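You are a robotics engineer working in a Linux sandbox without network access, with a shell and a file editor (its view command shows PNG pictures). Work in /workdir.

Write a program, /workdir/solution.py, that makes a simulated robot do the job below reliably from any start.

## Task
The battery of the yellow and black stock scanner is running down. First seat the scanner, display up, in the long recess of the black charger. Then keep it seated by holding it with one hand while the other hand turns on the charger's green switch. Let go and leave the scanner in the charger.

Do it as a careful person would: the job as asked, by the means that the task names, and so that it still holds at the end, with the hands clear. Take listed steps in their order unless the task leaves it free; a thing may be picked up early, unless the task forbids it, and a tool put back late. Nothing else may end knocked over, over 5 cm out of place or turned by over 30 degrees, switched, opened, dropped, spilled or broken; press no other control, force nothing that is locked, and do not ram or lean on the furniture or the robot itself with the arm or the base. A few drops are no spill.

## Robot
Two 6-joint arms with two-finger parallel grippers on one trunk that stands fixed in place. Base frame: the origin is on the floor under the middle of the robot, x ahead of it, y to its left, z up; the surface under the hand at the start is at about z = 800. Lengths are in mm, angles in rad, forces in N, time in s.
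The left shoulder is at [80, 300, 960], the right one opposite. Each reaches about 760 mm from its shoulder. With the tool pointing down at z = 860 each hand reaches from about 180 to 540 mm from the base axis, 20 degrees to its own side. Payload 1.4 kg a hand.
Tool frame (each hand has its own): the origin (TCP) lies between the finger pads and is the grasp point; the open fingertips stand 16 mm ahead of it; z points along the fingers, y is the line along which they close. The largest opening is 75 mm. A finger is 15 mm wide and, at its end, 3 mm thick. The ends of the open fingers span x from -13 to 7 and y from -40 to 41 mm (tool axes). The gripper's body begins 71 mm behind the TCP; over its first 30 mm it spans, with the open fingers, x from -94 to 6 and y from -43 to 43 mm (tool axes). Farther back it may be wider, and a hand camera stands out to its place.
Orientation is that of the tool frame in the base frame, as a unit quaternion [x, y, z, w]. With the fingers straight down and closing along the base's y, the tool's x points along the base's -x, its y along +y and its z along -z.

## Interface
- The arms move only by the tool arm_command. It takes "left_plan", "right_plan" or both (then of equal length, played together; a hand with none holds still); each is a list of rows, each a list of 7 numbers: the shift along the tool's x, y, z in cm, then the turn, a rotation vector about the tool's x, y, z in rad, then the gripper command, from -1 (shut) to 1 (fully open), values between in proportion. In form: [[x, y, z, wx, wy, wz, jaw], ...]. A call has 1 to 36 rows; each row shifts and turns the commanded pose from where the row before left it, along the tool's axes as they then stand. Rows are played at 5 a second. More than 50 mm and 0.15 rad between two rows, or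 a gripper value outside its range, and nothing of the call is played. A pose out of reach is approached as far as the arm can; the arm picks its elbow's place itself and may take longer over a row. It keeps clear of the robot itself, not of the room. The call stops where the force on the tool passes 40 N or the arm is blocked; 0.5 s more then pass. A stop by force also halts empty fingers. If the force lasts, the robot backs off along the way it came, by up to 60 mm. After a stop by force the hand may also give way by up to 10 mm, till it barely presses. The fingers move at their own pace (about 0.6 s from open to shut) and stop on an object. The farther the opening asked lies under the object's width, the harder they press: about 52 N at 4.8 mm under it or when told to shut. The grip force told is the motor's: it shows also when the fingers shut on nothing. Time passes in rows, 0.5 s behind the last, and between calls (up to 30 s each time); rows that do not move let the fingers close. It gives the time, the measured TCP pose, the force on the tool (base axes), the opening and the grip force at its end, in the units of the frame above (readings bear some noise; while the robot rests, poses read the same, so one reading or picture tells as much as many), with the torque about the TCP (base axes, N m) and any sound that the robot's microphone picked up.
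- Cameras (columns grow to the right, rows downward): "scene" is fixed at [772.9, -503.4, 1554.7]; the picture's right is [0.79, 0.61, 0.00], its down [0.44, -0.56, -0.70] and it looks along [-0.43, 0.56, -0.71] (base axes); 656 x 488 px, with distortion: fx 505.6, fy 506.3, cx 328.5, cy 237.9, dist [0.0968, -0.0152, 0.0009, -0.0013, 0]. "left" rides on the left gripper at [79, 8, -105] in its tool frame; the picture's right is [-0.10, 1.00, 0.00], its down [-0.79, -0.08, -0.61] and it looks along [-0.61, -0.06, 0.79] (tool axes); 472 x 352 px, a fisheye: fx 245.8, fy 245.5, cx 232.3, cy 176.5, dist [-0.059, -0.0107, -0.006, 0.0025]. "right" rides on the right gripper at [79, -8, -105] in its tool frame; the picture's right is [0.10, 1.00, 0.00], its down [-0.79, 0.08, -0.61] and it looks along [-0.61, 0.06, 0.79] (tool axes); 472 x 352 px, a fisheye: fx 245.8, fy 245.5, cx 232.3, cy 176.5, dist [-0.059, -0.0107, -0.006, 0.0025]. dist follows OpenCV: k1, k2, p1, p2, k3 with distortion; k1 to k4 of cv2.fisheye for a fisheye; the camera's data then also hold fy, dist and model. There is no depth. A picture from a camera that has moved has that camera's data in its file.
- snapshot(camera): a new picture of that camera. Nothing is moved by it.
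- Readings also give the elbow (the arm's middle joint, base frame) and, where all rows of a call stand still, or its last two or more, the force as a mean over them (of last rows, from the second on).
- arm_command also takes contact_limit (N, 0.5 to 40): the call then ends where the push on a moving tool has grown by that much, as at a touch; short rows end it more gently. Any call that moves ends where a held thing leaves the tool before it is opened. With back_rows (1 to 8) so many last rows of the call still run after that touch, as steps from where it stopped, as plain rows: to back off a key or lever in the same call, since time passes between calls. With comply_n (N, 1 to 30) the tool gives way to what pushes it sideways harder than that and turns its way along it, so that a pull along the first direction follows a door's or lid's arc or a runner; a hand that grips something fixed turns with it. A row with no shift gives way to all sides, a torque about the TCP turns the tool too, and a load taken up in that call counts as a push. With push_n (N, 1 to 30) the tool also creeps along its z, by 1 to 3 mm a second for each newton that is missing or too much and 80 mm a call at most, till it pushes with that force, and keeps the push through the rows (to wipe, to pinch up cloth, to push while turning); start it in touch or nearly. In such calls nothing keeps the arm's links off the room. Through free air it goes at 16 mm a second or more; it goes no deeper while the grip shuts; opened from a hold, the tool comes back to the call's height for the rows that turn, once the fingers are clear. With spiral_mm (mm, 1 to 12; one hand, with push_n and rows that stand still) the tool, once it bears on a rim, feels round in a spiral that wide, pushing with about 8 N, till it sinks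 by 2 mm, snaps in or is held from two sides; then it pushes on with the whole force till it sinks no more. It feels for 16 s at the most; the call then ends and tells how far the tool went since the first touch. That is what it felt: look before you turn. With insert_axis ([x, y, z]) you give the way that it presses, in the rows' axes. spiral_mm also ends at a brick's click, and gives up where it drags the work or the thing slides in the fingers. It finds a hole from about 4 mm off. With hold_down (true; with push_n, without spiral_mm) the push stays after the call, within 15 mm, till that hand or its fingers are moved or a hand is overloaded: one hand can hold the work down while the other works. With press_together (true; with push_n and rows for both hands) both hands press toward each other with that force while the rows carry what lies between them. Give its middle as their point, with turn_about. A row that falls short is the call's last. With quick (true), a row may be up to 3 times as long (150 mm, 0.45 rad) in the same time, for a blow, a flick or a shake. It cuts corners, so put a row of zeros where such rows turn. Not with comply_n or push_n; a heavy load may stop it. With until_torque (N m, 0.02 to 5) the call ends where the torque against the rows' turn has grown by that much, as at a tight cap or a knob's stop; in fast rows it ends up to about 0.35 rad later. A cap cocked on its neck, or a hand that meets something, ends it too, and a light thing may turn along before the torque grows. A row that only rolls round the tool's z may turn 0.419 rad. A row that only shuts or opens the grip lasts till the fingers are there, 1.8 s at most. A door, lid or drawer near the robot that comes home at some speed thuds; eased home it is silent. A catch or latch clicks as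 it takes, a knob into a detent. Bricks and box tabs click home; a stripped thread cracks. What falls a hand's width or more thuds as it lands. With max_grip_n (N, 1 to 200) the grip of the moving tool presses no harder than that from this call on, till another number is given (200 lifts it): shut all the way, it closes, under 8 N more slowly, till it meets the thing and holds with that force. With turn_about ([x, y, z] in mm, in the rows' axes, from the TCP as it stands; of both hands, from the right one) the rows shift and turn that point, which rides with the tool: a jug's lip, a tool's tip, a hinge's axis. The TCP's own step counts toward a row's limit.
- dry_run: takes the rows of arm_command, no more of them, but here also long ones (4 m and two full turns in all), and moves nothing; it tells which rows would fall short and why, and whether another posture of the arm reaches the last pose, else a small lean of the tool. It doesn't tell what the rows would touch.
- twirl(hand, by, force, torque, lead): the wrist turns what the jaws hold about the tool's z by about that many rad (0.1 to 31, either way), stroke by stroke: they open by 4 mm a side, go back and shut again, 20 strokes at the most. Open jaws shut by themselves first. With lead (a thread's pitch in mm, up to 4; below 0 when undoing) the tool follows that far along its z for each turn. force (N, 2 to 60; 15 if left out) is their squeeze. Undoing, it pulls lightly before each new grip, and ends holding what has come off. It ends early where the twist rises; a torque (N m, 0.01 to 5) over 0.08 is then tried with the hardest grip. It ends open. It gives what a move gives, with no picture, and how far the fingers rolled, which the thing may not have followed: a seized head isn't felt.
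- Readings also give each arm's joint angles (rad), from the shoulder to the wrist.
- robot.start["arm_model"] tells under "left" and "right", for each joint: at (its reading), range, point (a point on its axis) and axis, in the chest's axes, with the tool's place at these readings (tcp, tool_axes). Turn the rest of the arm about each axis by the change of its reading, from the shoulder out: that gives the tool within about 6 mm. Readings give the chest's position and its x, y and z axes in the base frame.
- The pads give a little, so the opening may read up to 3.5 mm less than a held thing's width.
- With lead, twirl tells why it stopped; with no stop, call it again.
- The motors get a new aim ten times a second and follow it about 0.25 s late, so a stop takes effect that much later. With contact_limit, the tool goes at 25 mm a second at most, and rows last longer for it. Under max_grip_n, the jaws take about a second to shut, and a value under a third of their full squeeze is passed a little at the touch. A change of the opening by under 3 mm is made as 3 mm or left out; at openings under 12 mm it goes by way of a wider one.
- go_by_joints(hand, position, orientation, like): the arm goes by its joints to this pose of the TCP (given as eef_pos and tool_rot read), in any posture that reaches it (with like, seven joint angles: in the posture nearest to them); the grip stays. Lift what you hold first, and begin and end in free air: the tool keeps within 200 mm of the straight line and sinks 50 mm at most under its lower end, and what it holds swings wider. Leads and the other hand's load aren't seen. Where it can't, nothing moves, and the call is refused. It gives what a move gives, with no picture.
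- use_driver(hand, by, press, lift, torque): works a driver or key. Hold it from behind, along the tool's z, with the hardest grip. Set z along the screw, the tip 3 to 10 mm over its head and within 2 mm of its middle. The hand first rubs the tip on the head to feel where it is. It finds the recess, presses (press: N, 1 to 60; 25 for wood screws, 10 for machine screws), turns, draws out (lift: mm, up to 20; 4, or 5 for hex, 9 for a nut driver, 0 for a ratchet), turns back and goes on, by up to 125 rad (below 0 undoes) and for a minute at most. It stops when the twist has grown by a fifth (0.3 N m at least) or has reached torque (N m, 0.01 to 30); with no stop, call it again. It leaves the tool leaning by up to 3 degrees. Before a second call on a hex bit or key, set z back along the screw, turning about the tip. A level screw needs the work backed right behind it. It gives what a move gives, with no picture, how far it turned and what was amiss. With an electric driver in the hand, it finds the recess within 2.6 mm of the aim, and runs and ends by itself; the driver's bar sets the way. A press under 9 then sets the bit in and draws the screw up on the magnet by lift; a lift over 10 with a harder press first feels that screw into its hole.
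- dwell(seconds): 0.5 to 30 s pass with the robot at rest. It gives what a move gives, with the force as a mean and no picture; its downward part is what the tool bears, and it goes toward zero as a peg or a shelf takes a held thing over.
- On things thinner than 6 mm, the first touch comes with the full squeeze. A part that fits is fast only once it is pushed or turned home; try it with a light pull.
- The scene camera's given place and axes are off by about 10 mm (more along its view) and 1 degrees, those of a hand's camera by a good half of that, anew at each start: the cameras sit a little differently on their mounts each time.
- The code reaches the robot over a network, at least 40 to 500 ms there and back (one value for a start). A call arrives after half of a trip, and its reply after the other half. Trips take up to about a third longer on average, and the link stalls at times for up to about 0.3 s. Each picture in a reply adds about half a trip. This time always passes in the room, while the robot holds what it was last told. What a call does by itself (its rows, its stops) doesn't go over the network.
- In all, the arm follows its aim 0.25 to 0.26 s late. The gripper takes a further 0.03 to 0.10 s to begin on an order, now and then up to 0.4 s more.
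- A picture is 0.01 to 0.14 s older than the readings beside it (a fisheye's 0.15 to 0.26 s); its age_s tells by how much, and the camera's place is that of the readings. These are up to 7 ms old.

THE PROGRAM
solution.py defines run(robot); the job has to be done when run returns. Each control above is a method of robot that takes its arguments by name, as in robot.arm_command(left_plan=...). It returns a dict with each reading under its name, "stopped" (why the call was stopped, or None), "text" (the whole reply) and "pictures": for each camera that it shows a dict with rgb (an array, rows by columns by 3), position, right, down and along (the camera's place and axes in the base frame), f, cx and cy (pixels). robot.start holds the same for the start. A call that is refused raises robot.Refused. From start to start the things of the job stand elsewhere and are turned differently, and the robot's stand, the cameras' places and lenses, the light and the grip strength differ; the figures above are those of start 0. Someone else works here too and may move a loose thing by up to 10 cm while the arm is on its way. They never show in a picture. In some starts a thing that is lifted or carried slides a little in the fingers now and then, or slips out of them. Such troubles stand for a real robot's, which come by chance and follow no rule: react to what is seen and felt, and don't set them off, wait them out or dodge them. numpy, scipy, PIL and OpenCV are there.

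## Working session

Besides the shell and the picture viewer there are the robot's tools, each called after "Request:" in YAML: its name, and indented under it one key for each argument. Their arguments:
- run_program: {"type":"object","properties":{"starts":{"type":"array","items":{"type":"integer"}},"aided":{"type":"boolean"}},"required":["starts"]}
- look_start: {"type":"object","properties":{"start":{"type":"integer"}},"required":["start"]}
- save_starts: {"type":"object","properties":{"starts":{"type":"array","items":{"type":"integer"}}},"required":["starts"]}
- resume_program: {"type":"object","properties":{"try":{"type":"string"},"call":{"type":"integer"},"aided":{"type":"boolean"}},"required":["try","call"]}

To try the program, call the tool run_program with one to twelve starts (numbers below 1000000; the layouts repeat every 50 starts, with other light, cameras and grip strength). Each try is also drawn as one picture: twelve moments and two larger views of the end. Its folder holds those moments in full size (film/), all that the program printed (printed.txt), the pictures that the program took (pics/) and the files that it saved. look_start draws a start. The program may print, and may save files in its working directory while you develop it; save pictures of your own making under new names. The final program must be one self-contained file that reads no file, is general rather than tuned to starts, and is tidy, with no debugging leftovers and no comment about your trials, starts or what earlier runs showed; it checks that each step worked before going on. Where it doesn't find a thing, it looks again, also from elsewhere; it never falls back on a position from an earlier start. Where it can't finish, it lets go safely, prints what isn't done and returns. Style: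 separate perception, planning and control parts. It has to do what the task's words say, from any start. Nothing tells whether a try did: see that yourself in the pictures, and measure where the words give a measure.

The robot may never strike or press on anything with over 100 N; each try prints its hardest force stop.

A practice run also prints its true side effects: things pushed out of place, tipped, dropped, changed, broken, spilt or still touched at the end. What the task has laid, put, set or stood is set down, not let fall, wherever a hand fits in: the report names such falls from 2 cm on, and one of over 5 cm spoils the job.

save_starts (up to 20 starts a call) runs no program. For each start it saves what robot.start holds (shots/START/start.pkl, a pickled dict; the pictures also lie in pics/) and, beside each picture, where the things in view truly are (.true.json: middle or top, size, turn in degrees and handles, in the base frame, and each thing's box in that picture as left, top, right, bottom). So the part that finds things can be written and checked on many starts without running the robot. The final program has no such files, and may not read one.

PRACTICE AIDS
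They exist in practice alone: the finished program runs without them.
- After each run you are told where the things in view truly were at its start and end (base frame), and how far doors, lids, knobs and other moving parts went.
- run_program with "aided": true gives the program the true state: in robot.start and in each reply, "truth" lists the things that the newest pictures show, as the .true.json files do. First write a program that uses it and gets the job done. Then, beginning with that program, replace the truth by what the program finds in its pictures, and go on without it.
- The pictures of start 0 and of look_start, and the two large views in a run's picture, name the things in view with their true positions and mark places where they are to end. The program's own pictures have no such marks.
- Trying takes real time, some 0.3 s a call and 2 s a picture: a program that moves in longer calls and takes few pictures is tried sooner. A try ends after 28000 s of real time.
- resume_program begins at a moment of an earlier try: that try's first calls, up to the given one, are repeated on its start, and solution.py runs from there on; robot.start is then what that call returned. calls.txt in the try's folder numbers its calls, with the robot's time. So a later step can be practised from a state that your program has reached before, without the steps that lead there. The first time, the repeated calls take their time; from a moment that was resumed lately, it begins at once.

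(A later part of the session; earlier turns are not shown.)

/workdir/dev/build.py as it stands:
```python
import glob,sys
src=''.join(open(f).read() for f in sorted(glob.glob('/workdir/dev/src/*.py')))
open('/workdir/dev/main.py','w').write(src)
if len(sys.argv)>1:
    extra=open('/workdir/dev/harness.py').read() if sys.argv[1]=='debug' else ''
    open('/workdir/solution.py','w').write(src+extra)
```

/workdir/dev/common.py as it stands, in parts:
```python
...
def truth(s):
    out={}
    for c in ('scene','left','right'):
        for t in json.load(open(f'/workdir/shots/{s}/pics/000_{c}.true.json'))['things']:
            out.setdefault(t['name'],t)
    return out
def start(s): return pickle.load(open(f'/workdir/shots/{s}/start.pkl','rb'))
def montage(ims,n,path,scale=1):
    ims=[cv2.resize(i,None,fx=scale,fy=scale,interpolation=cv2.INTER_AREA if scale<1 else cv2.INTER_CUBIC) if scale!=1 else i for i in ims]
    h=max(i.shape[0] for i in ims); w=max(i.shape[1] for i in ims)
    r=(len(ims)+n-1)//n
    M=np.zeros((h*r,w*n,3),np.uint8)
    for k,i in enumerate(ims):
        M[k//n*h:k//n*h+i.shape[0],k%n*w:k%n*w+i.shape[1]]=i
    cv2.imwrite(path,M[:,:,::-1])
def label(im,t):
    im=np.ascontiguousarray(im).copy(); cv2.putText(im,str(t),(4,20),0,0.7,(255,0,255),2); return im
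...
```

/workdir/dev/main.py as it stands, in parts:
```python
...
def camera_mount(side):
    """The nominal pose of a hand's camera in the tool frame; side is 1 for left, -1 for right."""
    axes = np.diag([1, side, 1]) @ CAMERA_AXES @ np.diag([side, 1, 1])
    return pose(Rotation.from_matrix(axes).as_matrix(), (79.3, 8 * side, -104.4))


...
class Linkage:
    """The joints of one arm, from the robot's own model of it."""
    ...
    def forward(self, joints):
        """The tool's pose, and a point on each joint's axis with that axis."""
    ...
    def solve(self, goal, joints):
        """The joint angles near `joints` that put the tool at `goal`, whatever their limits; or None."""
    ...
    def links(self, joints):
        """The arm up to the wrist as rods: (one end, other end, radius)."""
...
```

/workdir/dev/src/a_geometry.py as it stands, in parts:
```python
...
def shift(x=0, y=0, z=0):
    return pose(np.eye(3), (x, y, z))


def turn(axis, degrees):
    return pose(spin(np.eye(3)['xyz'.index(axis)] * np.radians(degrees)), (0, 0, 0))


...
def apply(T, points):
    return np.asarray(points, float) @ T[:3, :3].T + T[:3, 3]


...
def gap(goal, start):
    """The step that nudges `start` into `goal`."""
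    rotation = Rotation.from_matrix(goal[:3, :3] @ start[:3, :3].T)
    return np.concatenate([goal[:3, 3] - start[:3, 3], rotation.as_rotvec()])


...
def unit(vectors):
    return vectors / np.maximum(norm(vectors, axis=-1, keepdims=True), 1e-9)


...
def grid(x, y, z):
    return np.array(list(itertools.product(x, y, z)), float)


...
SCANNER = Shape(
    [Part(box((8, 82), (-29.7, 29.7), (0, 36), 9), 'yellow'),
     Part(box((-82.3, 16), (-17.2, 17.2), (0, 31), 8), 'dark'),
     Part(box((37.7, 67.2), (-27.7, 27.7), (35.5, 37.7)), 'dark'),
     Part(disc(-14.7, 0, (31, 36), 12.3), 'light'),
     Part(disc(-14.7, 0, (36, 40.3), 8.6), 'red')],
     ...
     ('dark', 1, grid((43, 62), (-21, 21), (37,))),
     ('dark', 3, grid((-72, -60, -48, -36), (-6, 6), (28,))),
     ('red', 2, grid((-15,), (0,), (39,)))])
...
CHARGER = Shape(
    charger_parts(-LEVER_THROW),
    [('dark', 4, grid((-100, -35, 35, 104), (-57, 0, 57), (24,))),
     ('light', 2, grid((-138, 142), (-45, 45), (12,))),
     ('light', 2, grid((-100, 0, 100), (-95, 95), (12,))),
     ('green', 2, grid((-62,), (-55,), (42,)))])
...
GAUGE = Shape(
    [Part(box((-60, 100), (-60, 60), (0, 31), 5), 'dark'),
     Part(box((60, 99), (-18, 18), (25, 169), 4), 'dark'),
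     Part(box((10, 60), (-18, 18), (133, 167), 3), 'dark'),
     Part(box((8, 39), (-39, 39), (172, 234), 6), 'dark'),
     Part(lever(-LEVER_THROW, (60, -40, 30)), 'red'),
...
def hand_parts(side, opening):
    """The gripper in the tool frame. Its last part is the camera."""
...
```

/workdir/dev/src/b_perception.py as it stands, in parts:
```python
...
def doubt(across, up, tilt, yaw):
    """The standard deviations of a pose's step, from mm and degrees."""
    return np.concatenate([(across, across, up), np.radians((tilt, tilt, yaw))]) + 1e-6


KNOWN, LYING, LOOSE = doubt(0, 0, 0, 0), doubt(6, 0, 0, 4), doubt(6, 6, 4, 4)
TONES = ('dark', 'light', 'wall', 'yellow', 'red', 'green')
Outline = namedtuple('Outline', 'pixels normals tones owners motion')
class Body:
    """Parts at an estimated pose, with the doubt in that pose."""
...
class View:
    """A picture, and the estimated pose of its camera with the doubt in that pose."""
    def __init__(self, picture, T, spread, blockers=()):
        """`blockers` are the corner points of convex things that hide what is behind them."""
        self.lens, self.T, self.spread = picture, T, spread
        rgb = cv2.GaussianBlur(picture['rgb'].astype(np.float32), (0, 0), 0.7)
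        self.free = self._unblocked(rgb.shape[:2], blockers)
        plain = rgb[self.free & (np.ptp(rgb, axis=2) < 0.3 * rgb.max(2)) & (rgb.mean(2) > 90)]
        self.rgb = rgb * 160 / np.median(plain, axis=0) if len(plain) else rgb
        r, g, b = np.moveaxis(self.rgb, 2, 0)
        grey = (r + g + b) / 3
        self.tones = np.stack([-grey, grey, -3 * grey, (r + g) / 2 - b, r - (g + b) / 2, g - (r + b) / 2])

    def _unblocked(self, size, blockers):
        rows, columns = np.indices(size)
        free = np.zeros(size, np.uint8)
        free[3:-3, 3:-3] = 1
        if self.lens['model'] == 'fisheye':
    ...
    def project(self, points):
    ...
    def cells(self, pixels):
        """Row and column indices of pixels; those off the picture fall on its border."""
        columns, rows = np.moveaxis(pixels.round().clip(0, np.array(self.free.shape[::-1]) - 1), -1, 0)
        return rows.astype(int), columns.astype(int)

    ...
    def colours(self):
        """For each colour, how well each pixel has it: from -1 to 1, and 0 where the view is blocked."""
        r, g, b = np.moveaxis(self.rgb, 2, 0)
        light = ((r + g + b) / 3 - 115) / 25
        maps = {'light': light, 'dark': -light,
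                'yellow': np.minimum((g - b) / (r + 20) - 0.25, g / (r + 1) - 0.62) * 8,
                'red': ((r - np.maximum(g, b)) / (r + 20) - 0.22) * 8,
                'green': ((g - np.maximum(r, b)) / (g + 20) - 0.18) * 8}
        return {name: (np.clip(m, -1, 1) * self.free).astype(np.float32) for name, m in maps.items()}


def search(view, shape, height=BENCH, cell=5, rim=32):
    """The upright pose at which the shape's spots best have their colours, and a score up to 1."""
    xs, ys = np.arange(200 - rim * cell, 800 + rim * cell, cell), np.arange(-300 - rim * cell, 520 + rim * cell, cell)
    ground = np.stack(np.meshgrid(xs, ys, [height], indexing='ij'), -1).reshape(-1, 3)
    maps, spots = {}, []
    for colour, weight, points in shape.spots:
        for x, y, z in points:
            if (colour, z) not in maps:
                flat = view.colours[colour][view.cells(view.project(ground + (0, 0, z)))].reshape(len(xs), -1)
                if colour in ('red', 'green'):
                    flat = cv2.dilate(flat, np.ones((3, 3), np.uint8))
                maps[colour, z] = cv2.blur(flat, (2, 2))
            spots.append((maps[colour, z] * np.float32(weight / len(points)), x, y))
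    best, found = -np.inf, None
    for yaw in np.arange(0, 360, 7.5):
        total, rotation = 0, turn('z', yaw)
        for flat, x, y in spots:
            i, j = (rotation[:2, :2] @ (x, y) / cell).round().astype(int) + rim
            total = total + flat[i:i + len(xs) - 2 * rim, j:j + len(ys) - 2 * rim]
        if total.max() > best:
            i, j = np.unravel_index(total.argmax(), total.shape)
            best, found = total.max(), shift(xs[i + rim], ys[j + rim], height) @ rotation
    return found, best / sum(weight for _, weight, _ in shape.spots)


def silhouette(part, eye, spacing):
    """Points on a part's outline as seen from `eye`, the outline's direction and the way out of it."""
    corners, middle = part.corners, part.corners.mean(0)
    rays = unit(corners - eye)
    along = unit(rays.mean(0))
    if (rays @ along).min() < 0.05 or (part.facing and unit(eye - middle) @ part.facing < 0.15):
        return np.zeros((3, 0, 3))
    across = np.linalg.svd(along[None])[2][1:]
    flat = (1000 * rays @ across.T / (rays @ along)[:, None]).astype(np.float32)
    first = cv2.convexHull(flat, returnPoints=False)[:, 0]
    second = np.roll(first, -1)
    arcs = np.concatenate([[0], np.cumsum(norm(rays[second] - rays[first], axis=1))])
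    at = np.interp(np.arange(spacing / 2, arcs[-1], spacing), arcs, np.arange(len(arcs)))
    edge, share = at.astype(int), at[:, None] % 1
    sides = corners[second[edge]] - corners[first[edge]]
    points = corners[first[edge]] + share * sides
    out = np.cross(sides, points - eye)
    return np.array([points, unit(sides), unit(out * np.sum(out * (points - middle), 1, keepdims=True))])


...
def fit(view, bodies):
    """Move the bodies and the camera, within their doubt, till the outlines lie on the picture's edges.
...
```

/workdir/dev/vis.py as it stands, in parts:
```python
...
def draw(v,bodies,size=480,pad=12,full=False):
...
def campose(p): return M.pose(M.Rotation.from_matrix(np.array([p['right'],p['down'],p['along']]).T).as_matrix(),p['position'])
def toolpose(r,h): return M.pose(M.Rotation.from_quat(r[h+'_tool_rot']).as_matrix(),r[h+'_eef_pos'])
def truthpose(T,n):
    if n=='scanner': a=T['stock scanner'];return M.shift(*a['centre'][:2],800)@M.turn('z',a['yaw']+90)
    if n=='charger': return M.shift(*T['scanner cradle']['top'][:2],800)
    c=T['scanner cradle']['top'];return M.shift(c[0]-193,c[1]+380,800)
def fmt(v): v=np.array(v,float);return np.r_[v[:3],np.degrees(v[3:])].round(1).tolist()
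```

View /workdir/view/a.png

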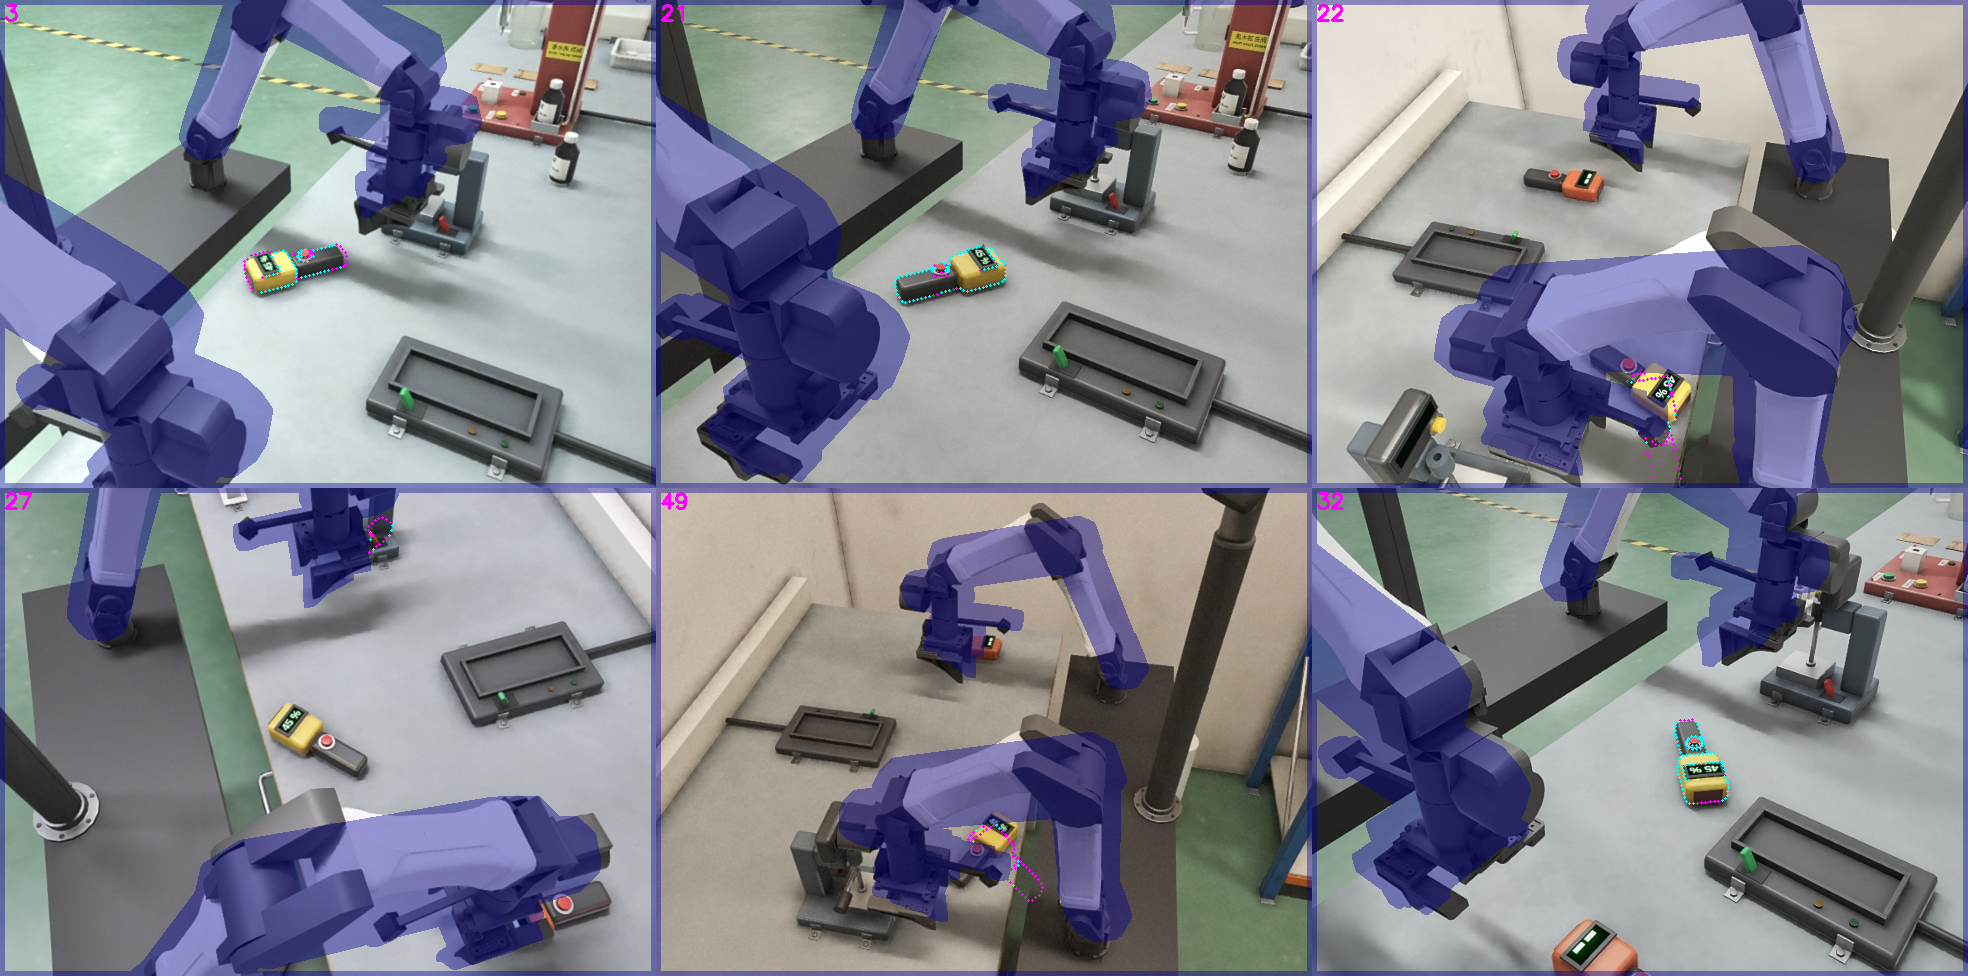

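```bash
cd /workdir/dev; python - <<'EOF'
import re
p='src/b_perception.py';s=open(p).read()
a=s.index("        light = ((r + g + b) / 3 - 115) / 25");b=s.index("        return {name: (np.clip")
s=s[:a]+'''        grey = (r + g + b) / 3
        maps = {'light': (grey - 110) / 25,
                'dark': (120 - cv2.erode(grey, np.ones((3, 3), np.uint8))) / 25,
                'yellow': np.minimum(5 * (g - b) / np.maximum(r - b, 1) - 2.7, (np.minimum(r, g) - b - 25) / 12),
                'red': (r - np.maximum(g, b) - 22) / 12,
                'green': (g - np.maximum(r, b) - 22) / 12}
'''+s[b:]
a=s.index("def search(");b=s.index("def silhouette")
s=s[:a]+'''def candidates(view, shape, height, count=4, cell=5, rim=32):
    """The upright poses over the bench at which the shape's spots best have their colours."""
    xs, ys = (np.arange(low - rim * cell, high + rim * cell, cell) for low, high in WORK_AREA)
    ground = grid(xs, ys, [height])
    maps, spots = {}, []
    for colour, weight, points in shape.spots:
        for x, y, z in points:
            if (colour, z) not in maps:
                flat = view.colours[colour][view.cells(view.project(ground + (0, 0, z)))].reshape(len(xs), -1)
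                if colour in ('red', 'green'):
                    flat = cv2.dilate(flat, np.ones((3, 3), np.uint8))
                maps[colour, z] = cv2.blur(flat, (3, 3))
            spots.append((maps[colour, z] * np.float32(weight / len(points)), (x, y)))
    scores = np.zeros((48, len(xs) - 2 * rim, len(ys) - 2 * rim), np.float32)
    rotations = [turn('z', 7.5 * k) for k in range(48)]
    for score, rotation in zip(scores, rotations):
        for flat, place in spots:
            i, j = (rotation[:2, :2] @ place / cell).round().astype(int) + rim
            score += flat[i:i + score.shape[0], j:j + score.shape[1]]
    for _ in range(count):
        k, i, j = np.unravel_index(scores.argmax(), scores.shape)
        if scores[k, i, j] < 0.25 * sum(weight for _, weight, _ in shape.spots):
            return
        yield shift(xs[i + rim], ys[j + rim], height) @ rotations[k]
        scores[np.arange(k - 2, k + 3) % 48, max(i - 8, 0):i + 9, max(j - 8, 0):j + 9] = 0


'''+s[b:]
s=s.replace("TONES = (","WORK_AREA = (180, 800), (-300, 520)\nTONES = (")
open(p,'w').write(s)
p='src/a_geometry.py';s=open(p).read()
s=s.replace("    return np.array(list(itertools.product(x, y, z)), float)","    return np.stack(np.meshgrid(x, y, z, indexing='ij'), -1).reshape(-1, 3).astype(float)")
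s=s.replace("(-6, 6), (28,))","(-6, 6), (20,))")
open(p,'w').write(s)
EOF
python build.py; cat > p1.py <<'EOF'
from common import *
from vis import *
from main import *
import time,sys
BALL=unit(grid(*[(-1,0,1)]*3))
def blockers(S):
    out=[]
    for h,side in(('left',1),('right',-1)):
        L=Linkage(S,h);q=np.array(S[h+'_joint angles'])[L.JOINTS]
        out+=[np.vstack([a+r*BALL,b+r*BALL]) for a,b,r in L.links(q)]+[apply(toolpose(S,h),p.corners) for p in hand_parts(side,75)]
    return out
if __name__=='__main__':
  for s in range(50):
    S=start(s);T=truth(s);p=S['pictures']['scene'];row=[]
    for n,sh in(('charger',CHARGER),('scanner',SCANNER),('gauge',GAUGE)):
        v=View(p,campose(p),doubt(8,8,.7,.7),blockers(S));T0=v.T;out=[]
        for k,P in enumerate(candidates(v,sh,800)):
            v.T=T0;b=Body(sh.parts,P,LYING);(c,f),=fit(v,[b]);e=gap(b.T,truthpose(T,n))
            ok=norm(e[:2])<70 and abs(e[5])<.1
            out.append(f'{"+" if ok else "-"}{c}/{f:.2f}')
            if f>.55 and c>35: break
        row.append(f'{n[0]} '+' '.join(out))
    print(s,' | '.join(row))
EOF
python p1.py
```

```text
0 c +187/0.76 | s +53/0.82 | g +94/0.73
1 c +203/0.85 | s +99/0.90 | g -20/0.28 -24/0.17 -12/0.08 -15/0.10
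2 c +240/0.91 | s +82/0.85 | g -15/0.13 -10/0.07 -12/0.09 -9/0.08
3 c +222/0.78 | s +65/0.68 | g -29/0.27 -30/0.25 -39/0.34 -8/0.07
4 c +226/0.88 | s +80/0.90 | g +95/0.69
5 c +223/0.79 | s +84/0.93 | g +92/0.66
6 c +194/0.85 | s +87/0.91 | g -6/0.06 -18/0.11 -9/0.07 -24/0.14
7 c +221/0.83 | s +86/0.89 | g -20/0.14 -16/0.12 -10/0.16 -14/0.12
8 c +235/0.77 | s +88/0.91 | g -11/0.11 -12/0.07 -33/0.34 +54/0.63
9 c +253/0.88 | s +102/0.92 | g -22/0.11 -11/0.09 -11/0.08 -11/0.11
10 c +236/0.93 | s +87/0.89 | g -16/0.13 -21/0.17 -15/0.13 -21/0.13
11 c +256/0.95 | s +112/0.94 | g -16/0.10 -11/0.07 -20/0.17 -26/0.17
12 c +272/0.95 | s +93/0.92 | g -16/0.12 -16/0.10 -13/0.08 -19/0.11
13 c +237/0.87 | s +108/0.95 | g +84/0.68
14 c +219/0.74 | s +87/0.90 | g -58/0.37 +106/0.70
15 c +206/0.80 | s +70/0.95 | g +83/0.70
16 c +172/0.94 | s +58/0.87 | g -21/0.23 -15/0.12 -10/0.08 -23/0.17
17 c +221/0.84 | s +81/0.89 | g +109/0.81
18 c +237/0.86 | s +86/0.83 | g -17/0.15 +104/0.65
19 c +243/0.84 | s +90/0.89 | g -14/0.08 -45/0.50 -12/0.07 -38/0.22
20 c +196/0.87 | s +76/0.93 | g -19/0.27 -12/0.24 -12/0.14 -13/0.18
21 c +230/0.79 | s +82/0.85 | g -38/0.34 +57/0.52 -26/0.14 -28/0.25
22 c +162/0.95 | s -8/0.13 -8/0.11 -10/0.12 -6/0.13 | g -18/0.17 -9/0.15 -5/0.07 -16/0.19
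23 c +166/0.90 | s +65/0.94 | g -21/0.25 -23/0.25 -15/0.21 -17/0.30
24 c +231/0.85 | s +73/0.80 | g +104/0.67
25 c +206/0.85 | s +95/0.90 | g -12/0.09 -38/0.29 -8/0.06 -17/0.11
26 c +196/0.79 | s +66/0.92 | g +86/0.65
27 c +199/0.85 | s +94/0.92 | g -12/0.10 -48/0.37 -10/0.08 -12/0.10
28 c +221/0.84 | s +64/0.90 | g +101/0.74
29 c +221/0.83 | s +81/0.83 | g +103/0.66
30 c +233/0.84 | s +92/0.88 | g +114/0.72
31 c +269/0.95 | s +99/0.87 | g -24/0.21 -15/0.14 -4/0.06 -7/0.07
32 c +234/0.75 | s +89/0.91 | g +101/0.69
33 c +214/0.80 | s +77/0.85 | g +102/0.70
34 c +254/0.93 | s +73/0.94 | g -9/0.13 -25/0.16 -11/0.18 -8/0.05
35 c +248/0.95 | s +102/0.87 | g -37/0.22 -25/0.14 -14/0.09 -21/0.14
36 c +181/0.86 | s +71/0.88 | g -16/0.16 -11/0.11 -9/0.11 -9/0.07
37 c +241/0.86 | s +100/0.81 | g -12/0.13 -4/0.06 -6/0.06 -8/0.07
38 c +230/0.84 | s +75/0.77 | g -21/0.14 -23/0.20 -15/0.13 -19/0.13
39 c +218/0.85 | s +96/0.87 | g -13/0.10 -18/0.14 -7/0.05 -11/0.08
40 c +215/0.84 | s +92/0.92 | g -31/0.26 -18/0.15 +85/0.70
41 c +225/0.79 | s +97/0.93 | g +93/0.75
42 c +197/0.88 | s +70/0.80 | g -16/0.17 -14/0.14 -18/0.19 -16/0.11
43 c +223/0.76 | s +84/0.82 | g -25/0.29 -48/0.52 -2/0.03 -36/0.30
44 c +185/0.84 | s +92/0.95 | g -18/0.15 -12/0.08 -4/0.03 -13/0.32
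45 c +233/0.86 | s +91/0.88 | g +100/0.80
46 c +246/0.82 | s +77/0.83 | g +108/0.73
47 c +184/0.85 | s +75/0.83 | g -14/0.15 +87/0.84
48 c +229/0.76 | s +86/0.92 | g +113/0.73
49 c +171/0.94 | s -5/0.08 +27/0.90 -6/0.14 -7/0.12 | g -6/0.06 -13/0.18 +27/0.29 -19/0.23
```

```bash
cd /workdir/dev; cat > p2.py <<'EOF'
from common import *
from vis import *
from main import *
from p1 import BALL
def calib(p,side):
    v=View(p,camera_mount(side),doubt(5,5,.5,.5));b=Body(hand_parts(side,75),np.eye(4));(c,f),=fit(v,[b]);return v,b,c,f
if __name__=='__main__':
  out=[];ims=[]
  for s in range(50):
    S=start(s)
    for h,side in(('left',1),('right',-1)):
        v,b,c,f=calib(S['pictures'][h],side);out.append((f,c,s,h,fmt(gap(v.T,camera_mount(side))),draw(v,[b],full=True,size=600)))
  out.sort(key=lambda a:a[0])
  for o in out[:8]+out[-3:]: print(o[:5])
  print(np.std([o[4] for o in out],0))
  montage([label(o[5],o[2:4]) for o in out[:5]+out[-1:]],3,'../view/a.png')
EOF
python p2.py; cat > p3.py <<'EOF'
from p2 import *
L=pickle.load(open('../runs/005_start9/log.pkl','rb'));S=L[0];T=truth(9)
side={'left':1,'right':-1};mount={h:calib(S['pictures'][h],side[h])[0].T for h in side};K={h:Linkage(S,h) for h in side}
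print({h:fmt(gap(mount[h],camera_mount(side[h]))) for h in side})
last=dict(S);ims=[]
for i,r in enumerate(L):
    last.update(r)
    for c,p in r.get('pictures',{}).items():
        if c=='scene' or i in(18,20,22): continue
        q=np.array(last[c+'_joint angles'])[Linkage.JOINTS];k=K[c];H=k.forward(q+np.radians([0,1.5,1.5,.8,0,0]))[0]
        v=View(p,H@mount[c],doubt(8,8,1.5,1.5),[apply(H,x.corners) for x in hand_parts(side[c],last[c+'_opening'])[:-2]])
        B=[Body(sh.parts,truthpose(T,n)) for n,sh in(('charger',CHARGER),('scanner',SCANNER),('gauge',GAUGE))]
        res=fit(v,B);H=v.T@inv(mount[c]);dq=k.solve(H,q)-q
        print(i,c,'q',q.round(2),'dq',np.degrees(dq).round(1),fmt(gap(H,toolpose(last,c))),[(int(a),round(float(b),2)) for a,b in res]);ims.append(label(draw(v,B,full=True,size=472),i))
montage(ims,5,'../view/b.png',0.85)
EOF
python p3.py
```

```text
(0.0, 0, 0, 'left', [0.0, 0.0, 0.0, 0.0, 0.0, 0.0])
(0.0, 0, 0, 'right', [0.0, 0.0, 0.0, 0.0, 0.0, 0.0])
(0.0, 0, 1, 'left', [0.0, 0.0, 0.0, 0.0, 0.0, 0.0])
(0.0, 0, 1, 'right', [0.0, 0.0, 0.0, 0.0, 0.0, 0.0])
(0.0, 0, 2, 'left', [0.0, 0.0, 0.0, 0.0, 0.0, 0.0])
(0.0, 0, 2, 'right', [0.0, 0.0, 0.0, 0.0, 0.0, 0.0])
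(0.0, 0, 3, 'left', [0.0, 0.0, 0.0, 0.0, 0.0, 0.0])
(0.0, 0, 3, 'right', [0.0, 0.0, 0.0, 0.0, 0.0, 0.0])
(0.0, 0, 48, 'right', [0.0, 0.0, 0.0, 0.0, 0.0, 0.0])
(0.0, 0, 49, 'left', [0.0, 0.0, 0.0, 0.0, 0.0, 0.0])
(0.0, 0, 49, 'right', [0.0, 0.0, 0.0, 0.0, 0.0, 0.0])
[0. 0. 0. 0. 0. 0.]
{'left': [0.0, 0.0, 0.0, 0.0, 0.0, 0.0], 'right': [0.0, 0.0, 0.0, 0.0, 0.0, 0.0]}
0 right q [-0.    0.47  1.63  1.04  1.58 -0.  ] dq [ 0.4  0.7 -2.1  4.2  1.2 -0.1] [-7.4, -1.1, 6.5, -1.2, 2.8, 0.5] [(130, 0.89), (1, 0.25), (0, 0.0)]
0 left q [ 0.    0.13  2.06  0.93  1.58 -0.  ] dq [ 0.5  3.7 -2.7  2.4 -0.6 -1.2] [1.3, -3.3, -3.7, -0.6, 3.4, -1.7] [(71, 0.89), (79, 0.87), (30, 0.68)]
2 left q [0.14 0.02 1.84 1.29 1.57 0.15] dq [-0.1  2.6 -1.   1.1 -0.5 -2.1] [0.5, 0.9, -4.9, -0.1, 2.7, -1.9] [(0, 0.0), (74, 0.96), (43, 0.57)]
4 left q [0.46 0.12 1.74 1.22 2.09 1.49] dq [-1.6  3.5 -2.6  2.5 -0.  -3.9] [1.7, 9.1, -6.0, 2.3, 4.6, -1.8] [(11, 0.69), (26, 0.51), (102, 0.71)]
6 left q [0.46 0.52 1.36 1.25 1.58 0.47] dq [-0.9  4.4 -5.3  4.9  0.5 -2.3] [4.2, 7.5, -4.0, 2.2, 3.5, -1.3] [(32, 0.74), (148, 0.85), (70, 0.63)]
8 left q [ 0.62  0.59  1.46  1.09  1.57 -0.77] dq [-1.8  3.9 -4.4  5.  -1.1 -3.6] [3.7, 9.5, -5.5, 1.5, 4.4, -1.9] [(101, 0.88), (197, 0.91), (0, 0.0)]
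10 left q [ 0.41  0.28  1.96  0.56  1.07 -0.9 ] dq [-0.8  3.9 -3.9  4.9 -0.7 -2.9] [0.9, 4.1, -9.6, 1.6, 3.3, -1.8] [(147, 0.9), (126, 0.68), (0, 0.0)]
12 left q [0.52 0.58 1.37 1.17 1.56 0.16] dq [-0.7  4.1 -5.   4.7  0.4 -2.3] [3.5, 6.8, -4.0, 2.3, 3.1, -1.6] [(76, 0.9), (151, 0.83), (30, 0.67)]
14 left q [0.57 0.38 1.78 0.74 1.81 0.71] dq [-1.4  4.1 -4.   4.3 -0.3 -3.8] [2.7, 11.2, -8.8, 3.2, 4.2, -2.2] [(31, 0.67), (189, 0.83), (79, 0.72)]
16 left q [0.51 0.44 1.65 1.   1.75 1.37] dq [-1.3  3.9 -4.1  4.   0.2 -3.4] [2.0, 9.5, -7.4, 2.5, 3.9, -2.1] [(132, 0.89), (201, 0.8), (15, 0.88)]
24 right q [ 0.23  0.78  0.87  1.26  1.42 -0.62] dq [-0.7  1.5 -3.4  4.9  2.  -1.2] [-5.7, -14.7, 2.9, -2.8, 2.3, -0.0] [(147, 0.75), (59, 0.83), (17, 0.31)]
26 right q [ 0.24  1.04  0.62  1.17  1.15 -0.91] dq [ -0.9   6.5 -12.1  10.5   2.1  -1.7] [-5.6, -16.6, -7.3, -3.2, 3.4, 0.3] [(152, 0.81), (49, 0.69), (0, 0.0)]
27 left q [0.63 0.83 1.17 0.35 2.04 0.43] dq [-1.7  5.2 -7.3  6.  -1.7 -3.6] [9.8, 11.8, -19.6, 4.1, 3.9, -1.8] [(276, 0.87), (0, 0.0), (0, 0.0)]
29 right q [ 0.24  1.04  0.61  1.18  1.15 -0.91] dq [ -0.8   6.5 -12.8  10.3   1.8  -1.7] [-3.7, -15.2, -3.3, -3.0, 2.7, 0.2] [(146, 0.77), (51, 0.72), (1, 1.0)]
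30 left q [0.63 0.83 1.18 0.34 2.04 0.43] dq [-1.7  5.2 -7.3  6.  -1.5 -3.5] [9.8, 11.6, -19.5, 4.0, 3.8, -1.7] [(271, 0.87), (0, 0.0), (0, 0.0)]
32 right q [ 0.31  0.64  1.42  0.62  1.33 -0.42] dq [-0.9  1.2 -4.5  5.3  1.4 -2. ] [5.2, -12.8, 8.1, -2.4, 0.8, 0.1] [(157, 0.81), (59, 0.71), (43, 0.61)]
33 left q [0.63 0.83 1.18 0.34 2.04 0.43] dq [-1.7  5.3 -7.4  6.1 -1.5 -3.6] [10.0, 11.9, -19.6, 4.0, 3.8, -1.6] [(264, 0.85), (0, 0.0), (0, 0.0)]
35 right q [ 0.2   0.62  1.39  0.76  0.86 -1.06] dq [-1.1  3.  -5.1  6.7  1.8 -2.5] [1.4, -15.0, -6.3, -2.9, 2.6, 0.0] [(165, 0.74), (47, 0.69), (51, 0.59)]
36 left q [0.63 0.83 1.18 0.34 2.04 0.43] dq [-1.7  5.2 -7.3  6.  -1.5 -3.6] [10.0, 11.8, -19.6, 4.0, 3.8, -1.7] [(278, 0.89), (0, 0.0), (0, 0.0)]
38 right q [ 0.19  0.63  1.38  0.77  0.86 -1.07] dq [-1.1  3.2 -5.2  6.9  1.8 -2.5] [1.5, -14.7, -6.4, -2.8, 2.6, 0.2] [(173, 0.77), (43, 0.64), (17, 0.77)]
39 left q [0.63 0.83 1.18 0.34 2.04 0.43] dq [-1.7  5.1 -7.1  5.8 -1.6 -3.7] [9.8, 12.0, -19.5, 4.0, 4.0, -1.8] [(270, 0.86), (0, 0.0), (0, 0.0)]
41 right q [ 0.19  0.63  1.38  0.77  0.86 -1.07] dq [-1.1  3.1 -5.1  6.8  1.8 -2.5] [1.5, -14.9, -6.5, -2.8, 2.6, 0.2] [(169, 0.75), (45, 0.67), (18, 0.78)]
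42 left q [0.63 0.83 1.18 0.34 2.04 0.43] dq [-1.7  5.2 -7.2  6.  -1.6 -3.5] [9.9, 12.0, -19.7, 4.0, 3.9, -1.6] [(267, 0.86), (0, 0.0), (0, 0.0)]
```

View /workdir/view/a.png

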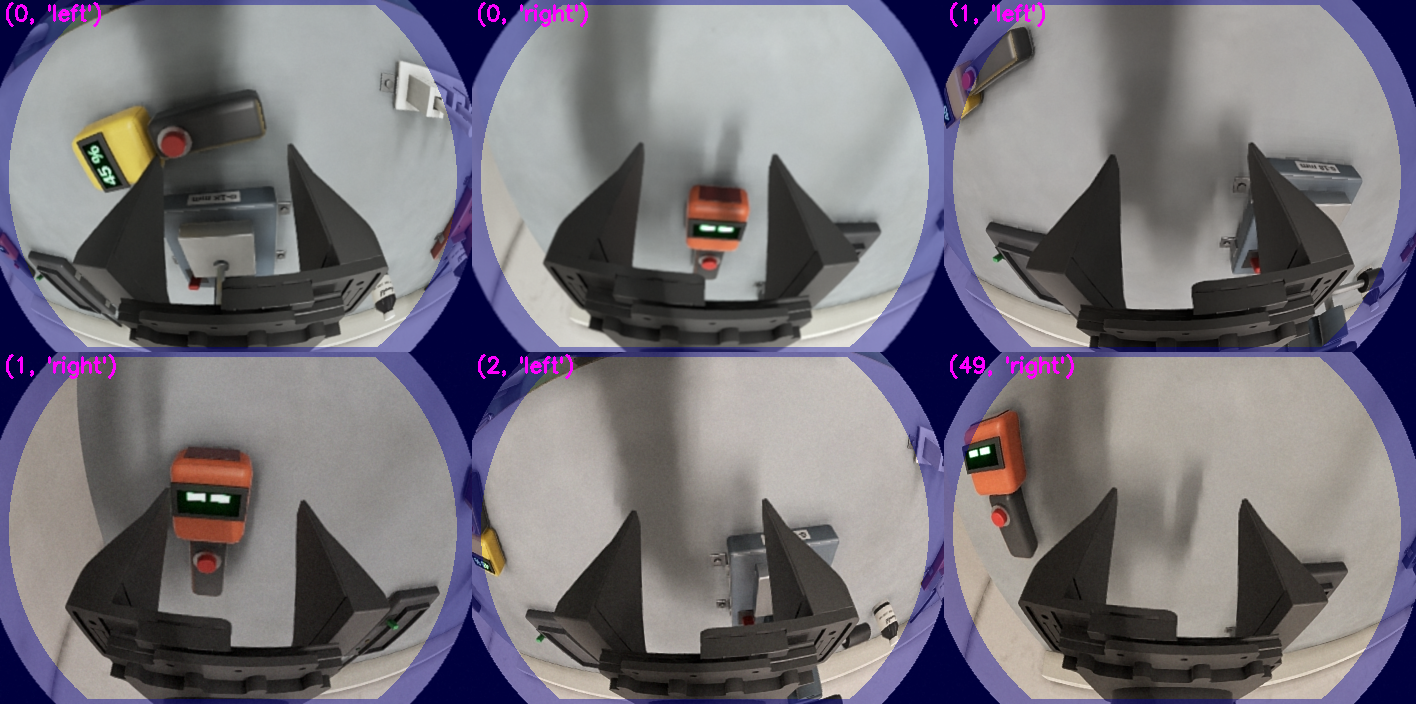

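View /workdir/view/b.png

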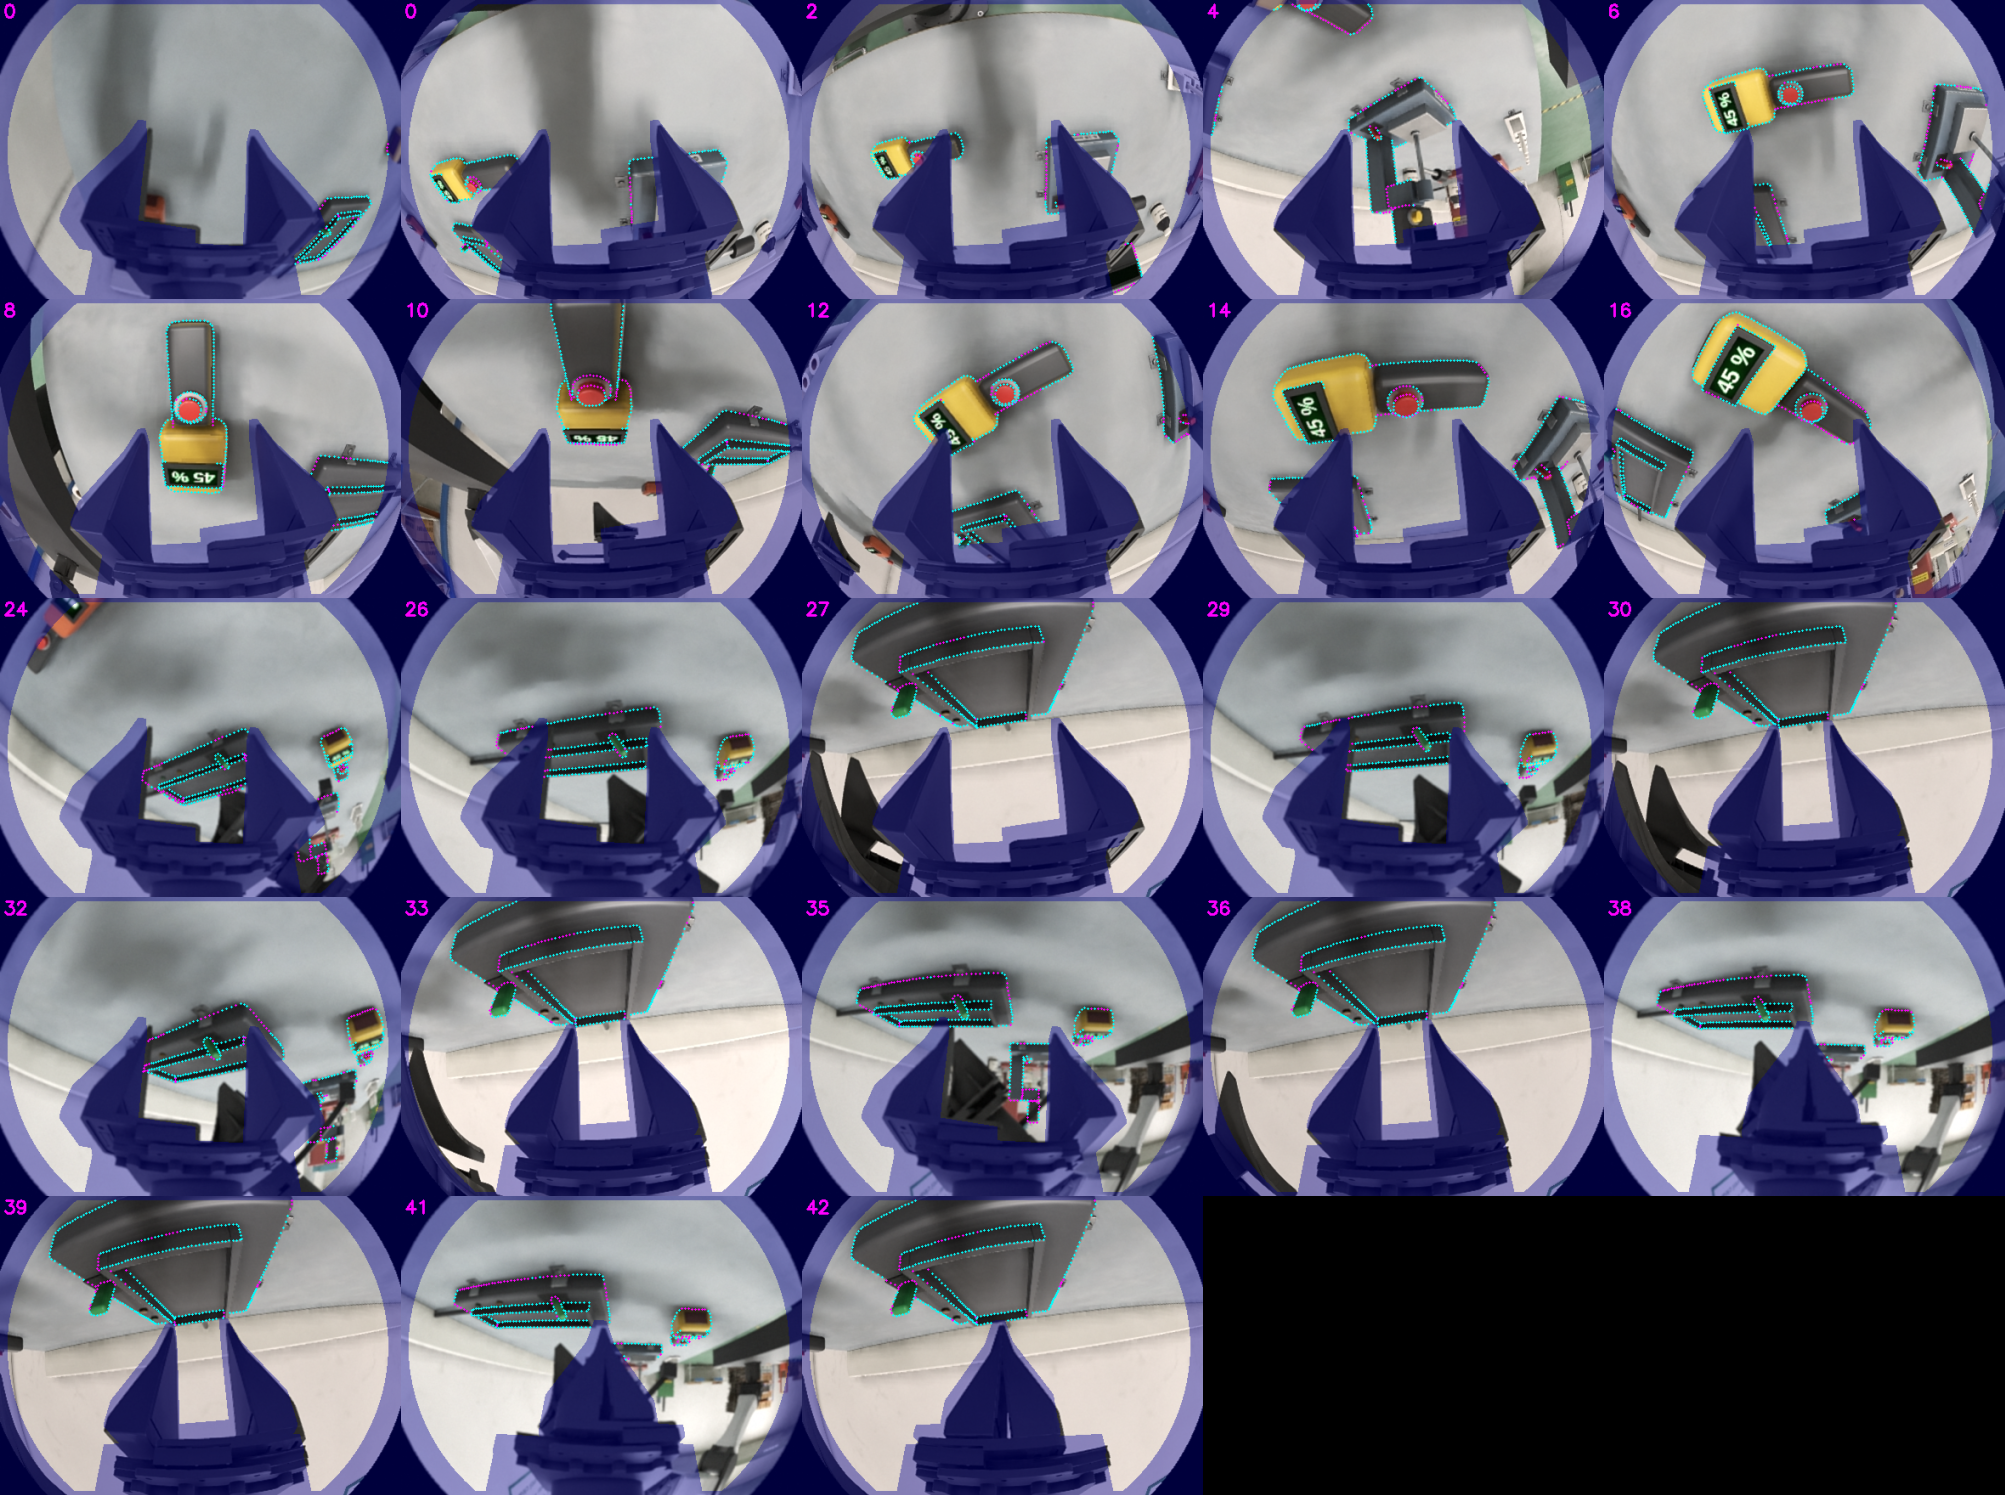

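```bash
cd /workdir/dev; sed -i 's/Body(hand_parts(side,75),/Body(hand_parts(side,75)[:-2],/' p2.py; python p2.py; python p3.py
```

```text
(np.float64(0.46503496503496505), np.int64(133), 8, 'left', [1.1, 3.1, -10.6, -0.2, -0.5, -0.1])
(np.float64(0.46710526315789475), np.int64(142), 30, 'right', [2.2, -4.0, -0.1, -0.3, 0.1, 0.3])
(np.float64(0.4966216216216216), np.int64(147), 31, 'right', [1.6, 0.7, -4.2, -0.7, -0.3, -0.1])
(np.float64(0.5), np.int64(142), 28, 'left', [7.9, 0.6, -6.0, -0.2, -0.1, -0.4])
(np.float64(0.5043227665706052), np.int64(175), 41, 'right', [-11.0, -6.6, 9.8, -0.2, 0.2, -0.5])
(np.float64(0.5066225165562914), np.int64(153), 28, 'right', [4.9, 4.4, 4.4, -0.7, -0.5, -0.6])
(np.float64(0.5157894736842106), np.int64(147), 38, 'right', [3.6, 1.2, -7.4, 0.2, -0.5, 0.3])
(np.float64(0.51985559566787), np.int64(144), 38, 'left', [6.3, -1.7, -11.1, 0.0, -0.3, -0.4])
(np.float64(0.6677018633540373), np.int64(215), 16, 'left', [-4.8, 2.1, 4.1, 0.4, 0.0, -0.1])
(np.float64(0.6688524590163935), np.int64(204), 10, 'left', [3.5, 2.6, 2.2, -0.0, 0.2, -0.1])
(np.float64(0.6843971631205674), np.int64(193), 15, 'left', [8.6, 4.0, -8.2, -0.0, 0.0, -0.0])
[4.78615451 3.51440166 5.44893164 0.32840676 0.28262342 0.29372777]
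{'left': [-0.8, -2.0, 5.6, 0.2, -0.1, -0.2], 'right': [10.0, -4.1, -7.3, -0.3, -0.2, 0.1]}
0 right q [-0.    0.47  1.63  1.04  1.58 -0.  ] dq [ 0.9  3.1 -4.2  4.2  1.7  0.3] [0.6, 1.3, 0.3, -1.6, 3.1, 0.6] [(127, 0.84), (2, 0.5), (0, 0.0)]
0 left q [ 0.    0.13  2.06  0.93  1.58 -0.  ] dq [ 0.   3.3 -3.6  3.8 -0.5 -2. ] [0.8, -0.2, 1.7, -0.5, 3.5, -2.0] [(67, 0.97), (86, 0.91), (30, 0.62)]
2 left q [0.14 0.02 1.84 1.29 1.57 0.15] dq [-0.3  2.4 -2.1  2.4 -0.2 -2.3] [-0.1, 2.6, 0.4, 0.1, 2.8, -2.0] [(3, 1.0), (82, 0.95), (47, 0.63)]
4 left q [0.46 0.12 1.74 1.22 2.09 1.49] dq [-1.   3.3 -3.2  3.9  0.1 -3.1] [-1.5, 6.9, -2.3, 2.5, 4.8, -1.7] [(13, 0.81), (26, 0.5), (108, 0.71)]
6 left q [0.46 0.52 1.36 1.25 1.58 0.47] dq [-1.   4.3 -6.3  6.2  0.6 -2.5] [3.5, 9.3, 1.7, 2.4, 3.6, -1.4] [(44, 0.77), (146, 0.83), (73, 0.66)]
8 left q [ 0.62  0.59  1.46  1.09  1.57 -0.77] dq [-2.   3.8 -5.5  6.1 -0.9 -4. ] [6.1, 10.6, -0.2, 1.6, 4.2, -2.0] [(90, 0.88), (197, 0.91), (0, 0.0)]
10 left q [ 0.41  0.28  1.96  0.56  1.07 -0.9 ] dq [-1.6  3.5 -4.3  6.  -0.7 -3.8] [2.7, 8.8, -5.6, 1.6, 3.1, -1.9] [(148, 0.9), (126, 0.68), (0, 0.0)]
12 left q [0.52 0.58 1.37 1.17 1.56 0.16] dq [-1.   3.8 -5.8  5.9  0.5 -2.6] [3.5, 9.2, 1.6, 2.4, 3.2, -1.7] [(104, 0.95), (136, 0.75), (31, 0.69)]
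14 left q [0.57 0.38 1.78 0.74 1.81 0.71] dq [-1.3  3.2 -4.   5.3 -0.1 -3.8] [0.1, 12.6, -3.6, 3.4, 4.3, -2.3] [(30, 0.67), (191, 0.83), (75, 0.69)]
16 left q [0.51 0.44 1.65 1.   1.75 1.37] dq [-1.1  3.3 -4.5  5.2  0.2 -3.3] [-0.6, 9.2, -2.0, 2.6, 4.0, -2.2] [(130, 0.88), (203, 0.81), (27, 0.84)]
24 right q [ 0.23  0.78  0.87  1.26  1.42 -0.62] dq [ 0.5  3.7 -6.   5.2  2.6 -0.1] [-1.3, -4.4, -2.4, -3.2, 2.2, 0.0] [(148, 0.8), (59, 0.82), (21, 0.34)]
26 right q [ 0.24  1.04  0.62  1.17  1.15 -0.91] dq [  0.5   8.7 -16.   11.6   3.   -0.3] [-5.2, -5.6, -8.8, -3.7, 3.2, 0.1] [(153, 0.82), (49, 0.69), (4, 1.0)]
27 left q [0.63 0.83 1.17 0.35 2.04 0.43] dq [-1.5  3.9 -5.6  5.9 -1.4 -3.5] [5.2, 13.8, -16.5, 4.3, 3.9, -1.7] [(277, 0.88), (0, 0.0), (0, 0.0)]
29 right q [ 0.24  1.04  0.61  1.18  1.15 -0.91] dq [  0.5   9.6 -18.9  12.5   2.8  -0.4] [-2.9, -4.7, -4.4, -3.5, 2.4, 0.0] [(160, 0.82), (51, 0.72), (5, 0.83)]
30 left q [0.63 0.83 1.18 0.34 2.04 0.43] dq [-1.5  3.8 -5.5  5.8 -1.3 -3.4] [5.2, 13.7, -16.4, 4.3, 3.9, -1.6] [(272, 0.87), (0, 0.0), (0, 0.0)]
32 right q [ 0.31  0.64  1.42  0.62  1.33 -0.42] dq [ 0.3  3.3 -7.3  5.8  2.4 -0.9] [10.3, -1.7, 5.5, -2.8, 0.7, -0.1] [(147, 0.82), (58, 0.7), (47, 0.58)]
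33 left q [0.63 0.83 1.18 0.34 2.04 0.43] dq [-1.5  3.9 -5.6  5.9 -1.2 -3.5] [5.4, 13.9, -16.5, 4.3, 3.9, -1.6] [(264, 0.84), (0, 0.0), (0, 0.0)]
35 right q [ 0.2   0.62  1.39  0.76  0.86 -1.06] dq [ 0.6  2.6 -4.6  5.1  2.7 -0.4] [0.0, -2.3, -5.6, -3.2, 2.4, -0.1] [(169, 0.75), (47, 0.69), (50, 0.59)]
36 left q [0.63 0.83 1.18 0.34 2.04 0.43] dq [-1.5  3.8 -5.5  5.8 -1.3 -3.6] [5.4, 13.9, -16.4, 4.3, 3.9, -1.6] [(279, 0.89), (0, 0.0), (0, 0.0)]
38 right q [ 0.19  0.63  1.38  0.77  0.86 -1.07] dq [ 0.6  2.8 -4.7  5.2  2.6 -0.4] [0.1, -2.1, -5.7, -3.1, 2.3, 0.1] [(176, 0.78), (43, 0.64), (16, 0.76)]
39 left q [0.63 0.83 1.18 0.34 2.04 0.43] dq [-1.5  3.8 -5.5  5.9 -1.2 -3.5] [5.3, 13.8, -16.4, 4.3, 4.0, -1.6] [(276, 0.88), (0, 0.0), (0, 0.0)]
41 right q [ 0.19  0.63  1.38  0.77  0.86 -1.07] dq [ 0.6  2.7 -4.5  5.1  2.7 -0.4] [0.0, -2.3, -5.8, -3.1, 2.3, 0.1] [(171, 0.76), (45, 0.67), (17, 0.77)]
42 left q [0.63 0.83 1.18 0.34 2.04 0.43] dq [-1.5  3.8 -5.5  5.9 -1.4 -3.5] [5.3, 14.1, -16.6, 4.3, 4.0, -1.5] [(270, 0.85), (0, 0.0), (0, 0.0)]
```

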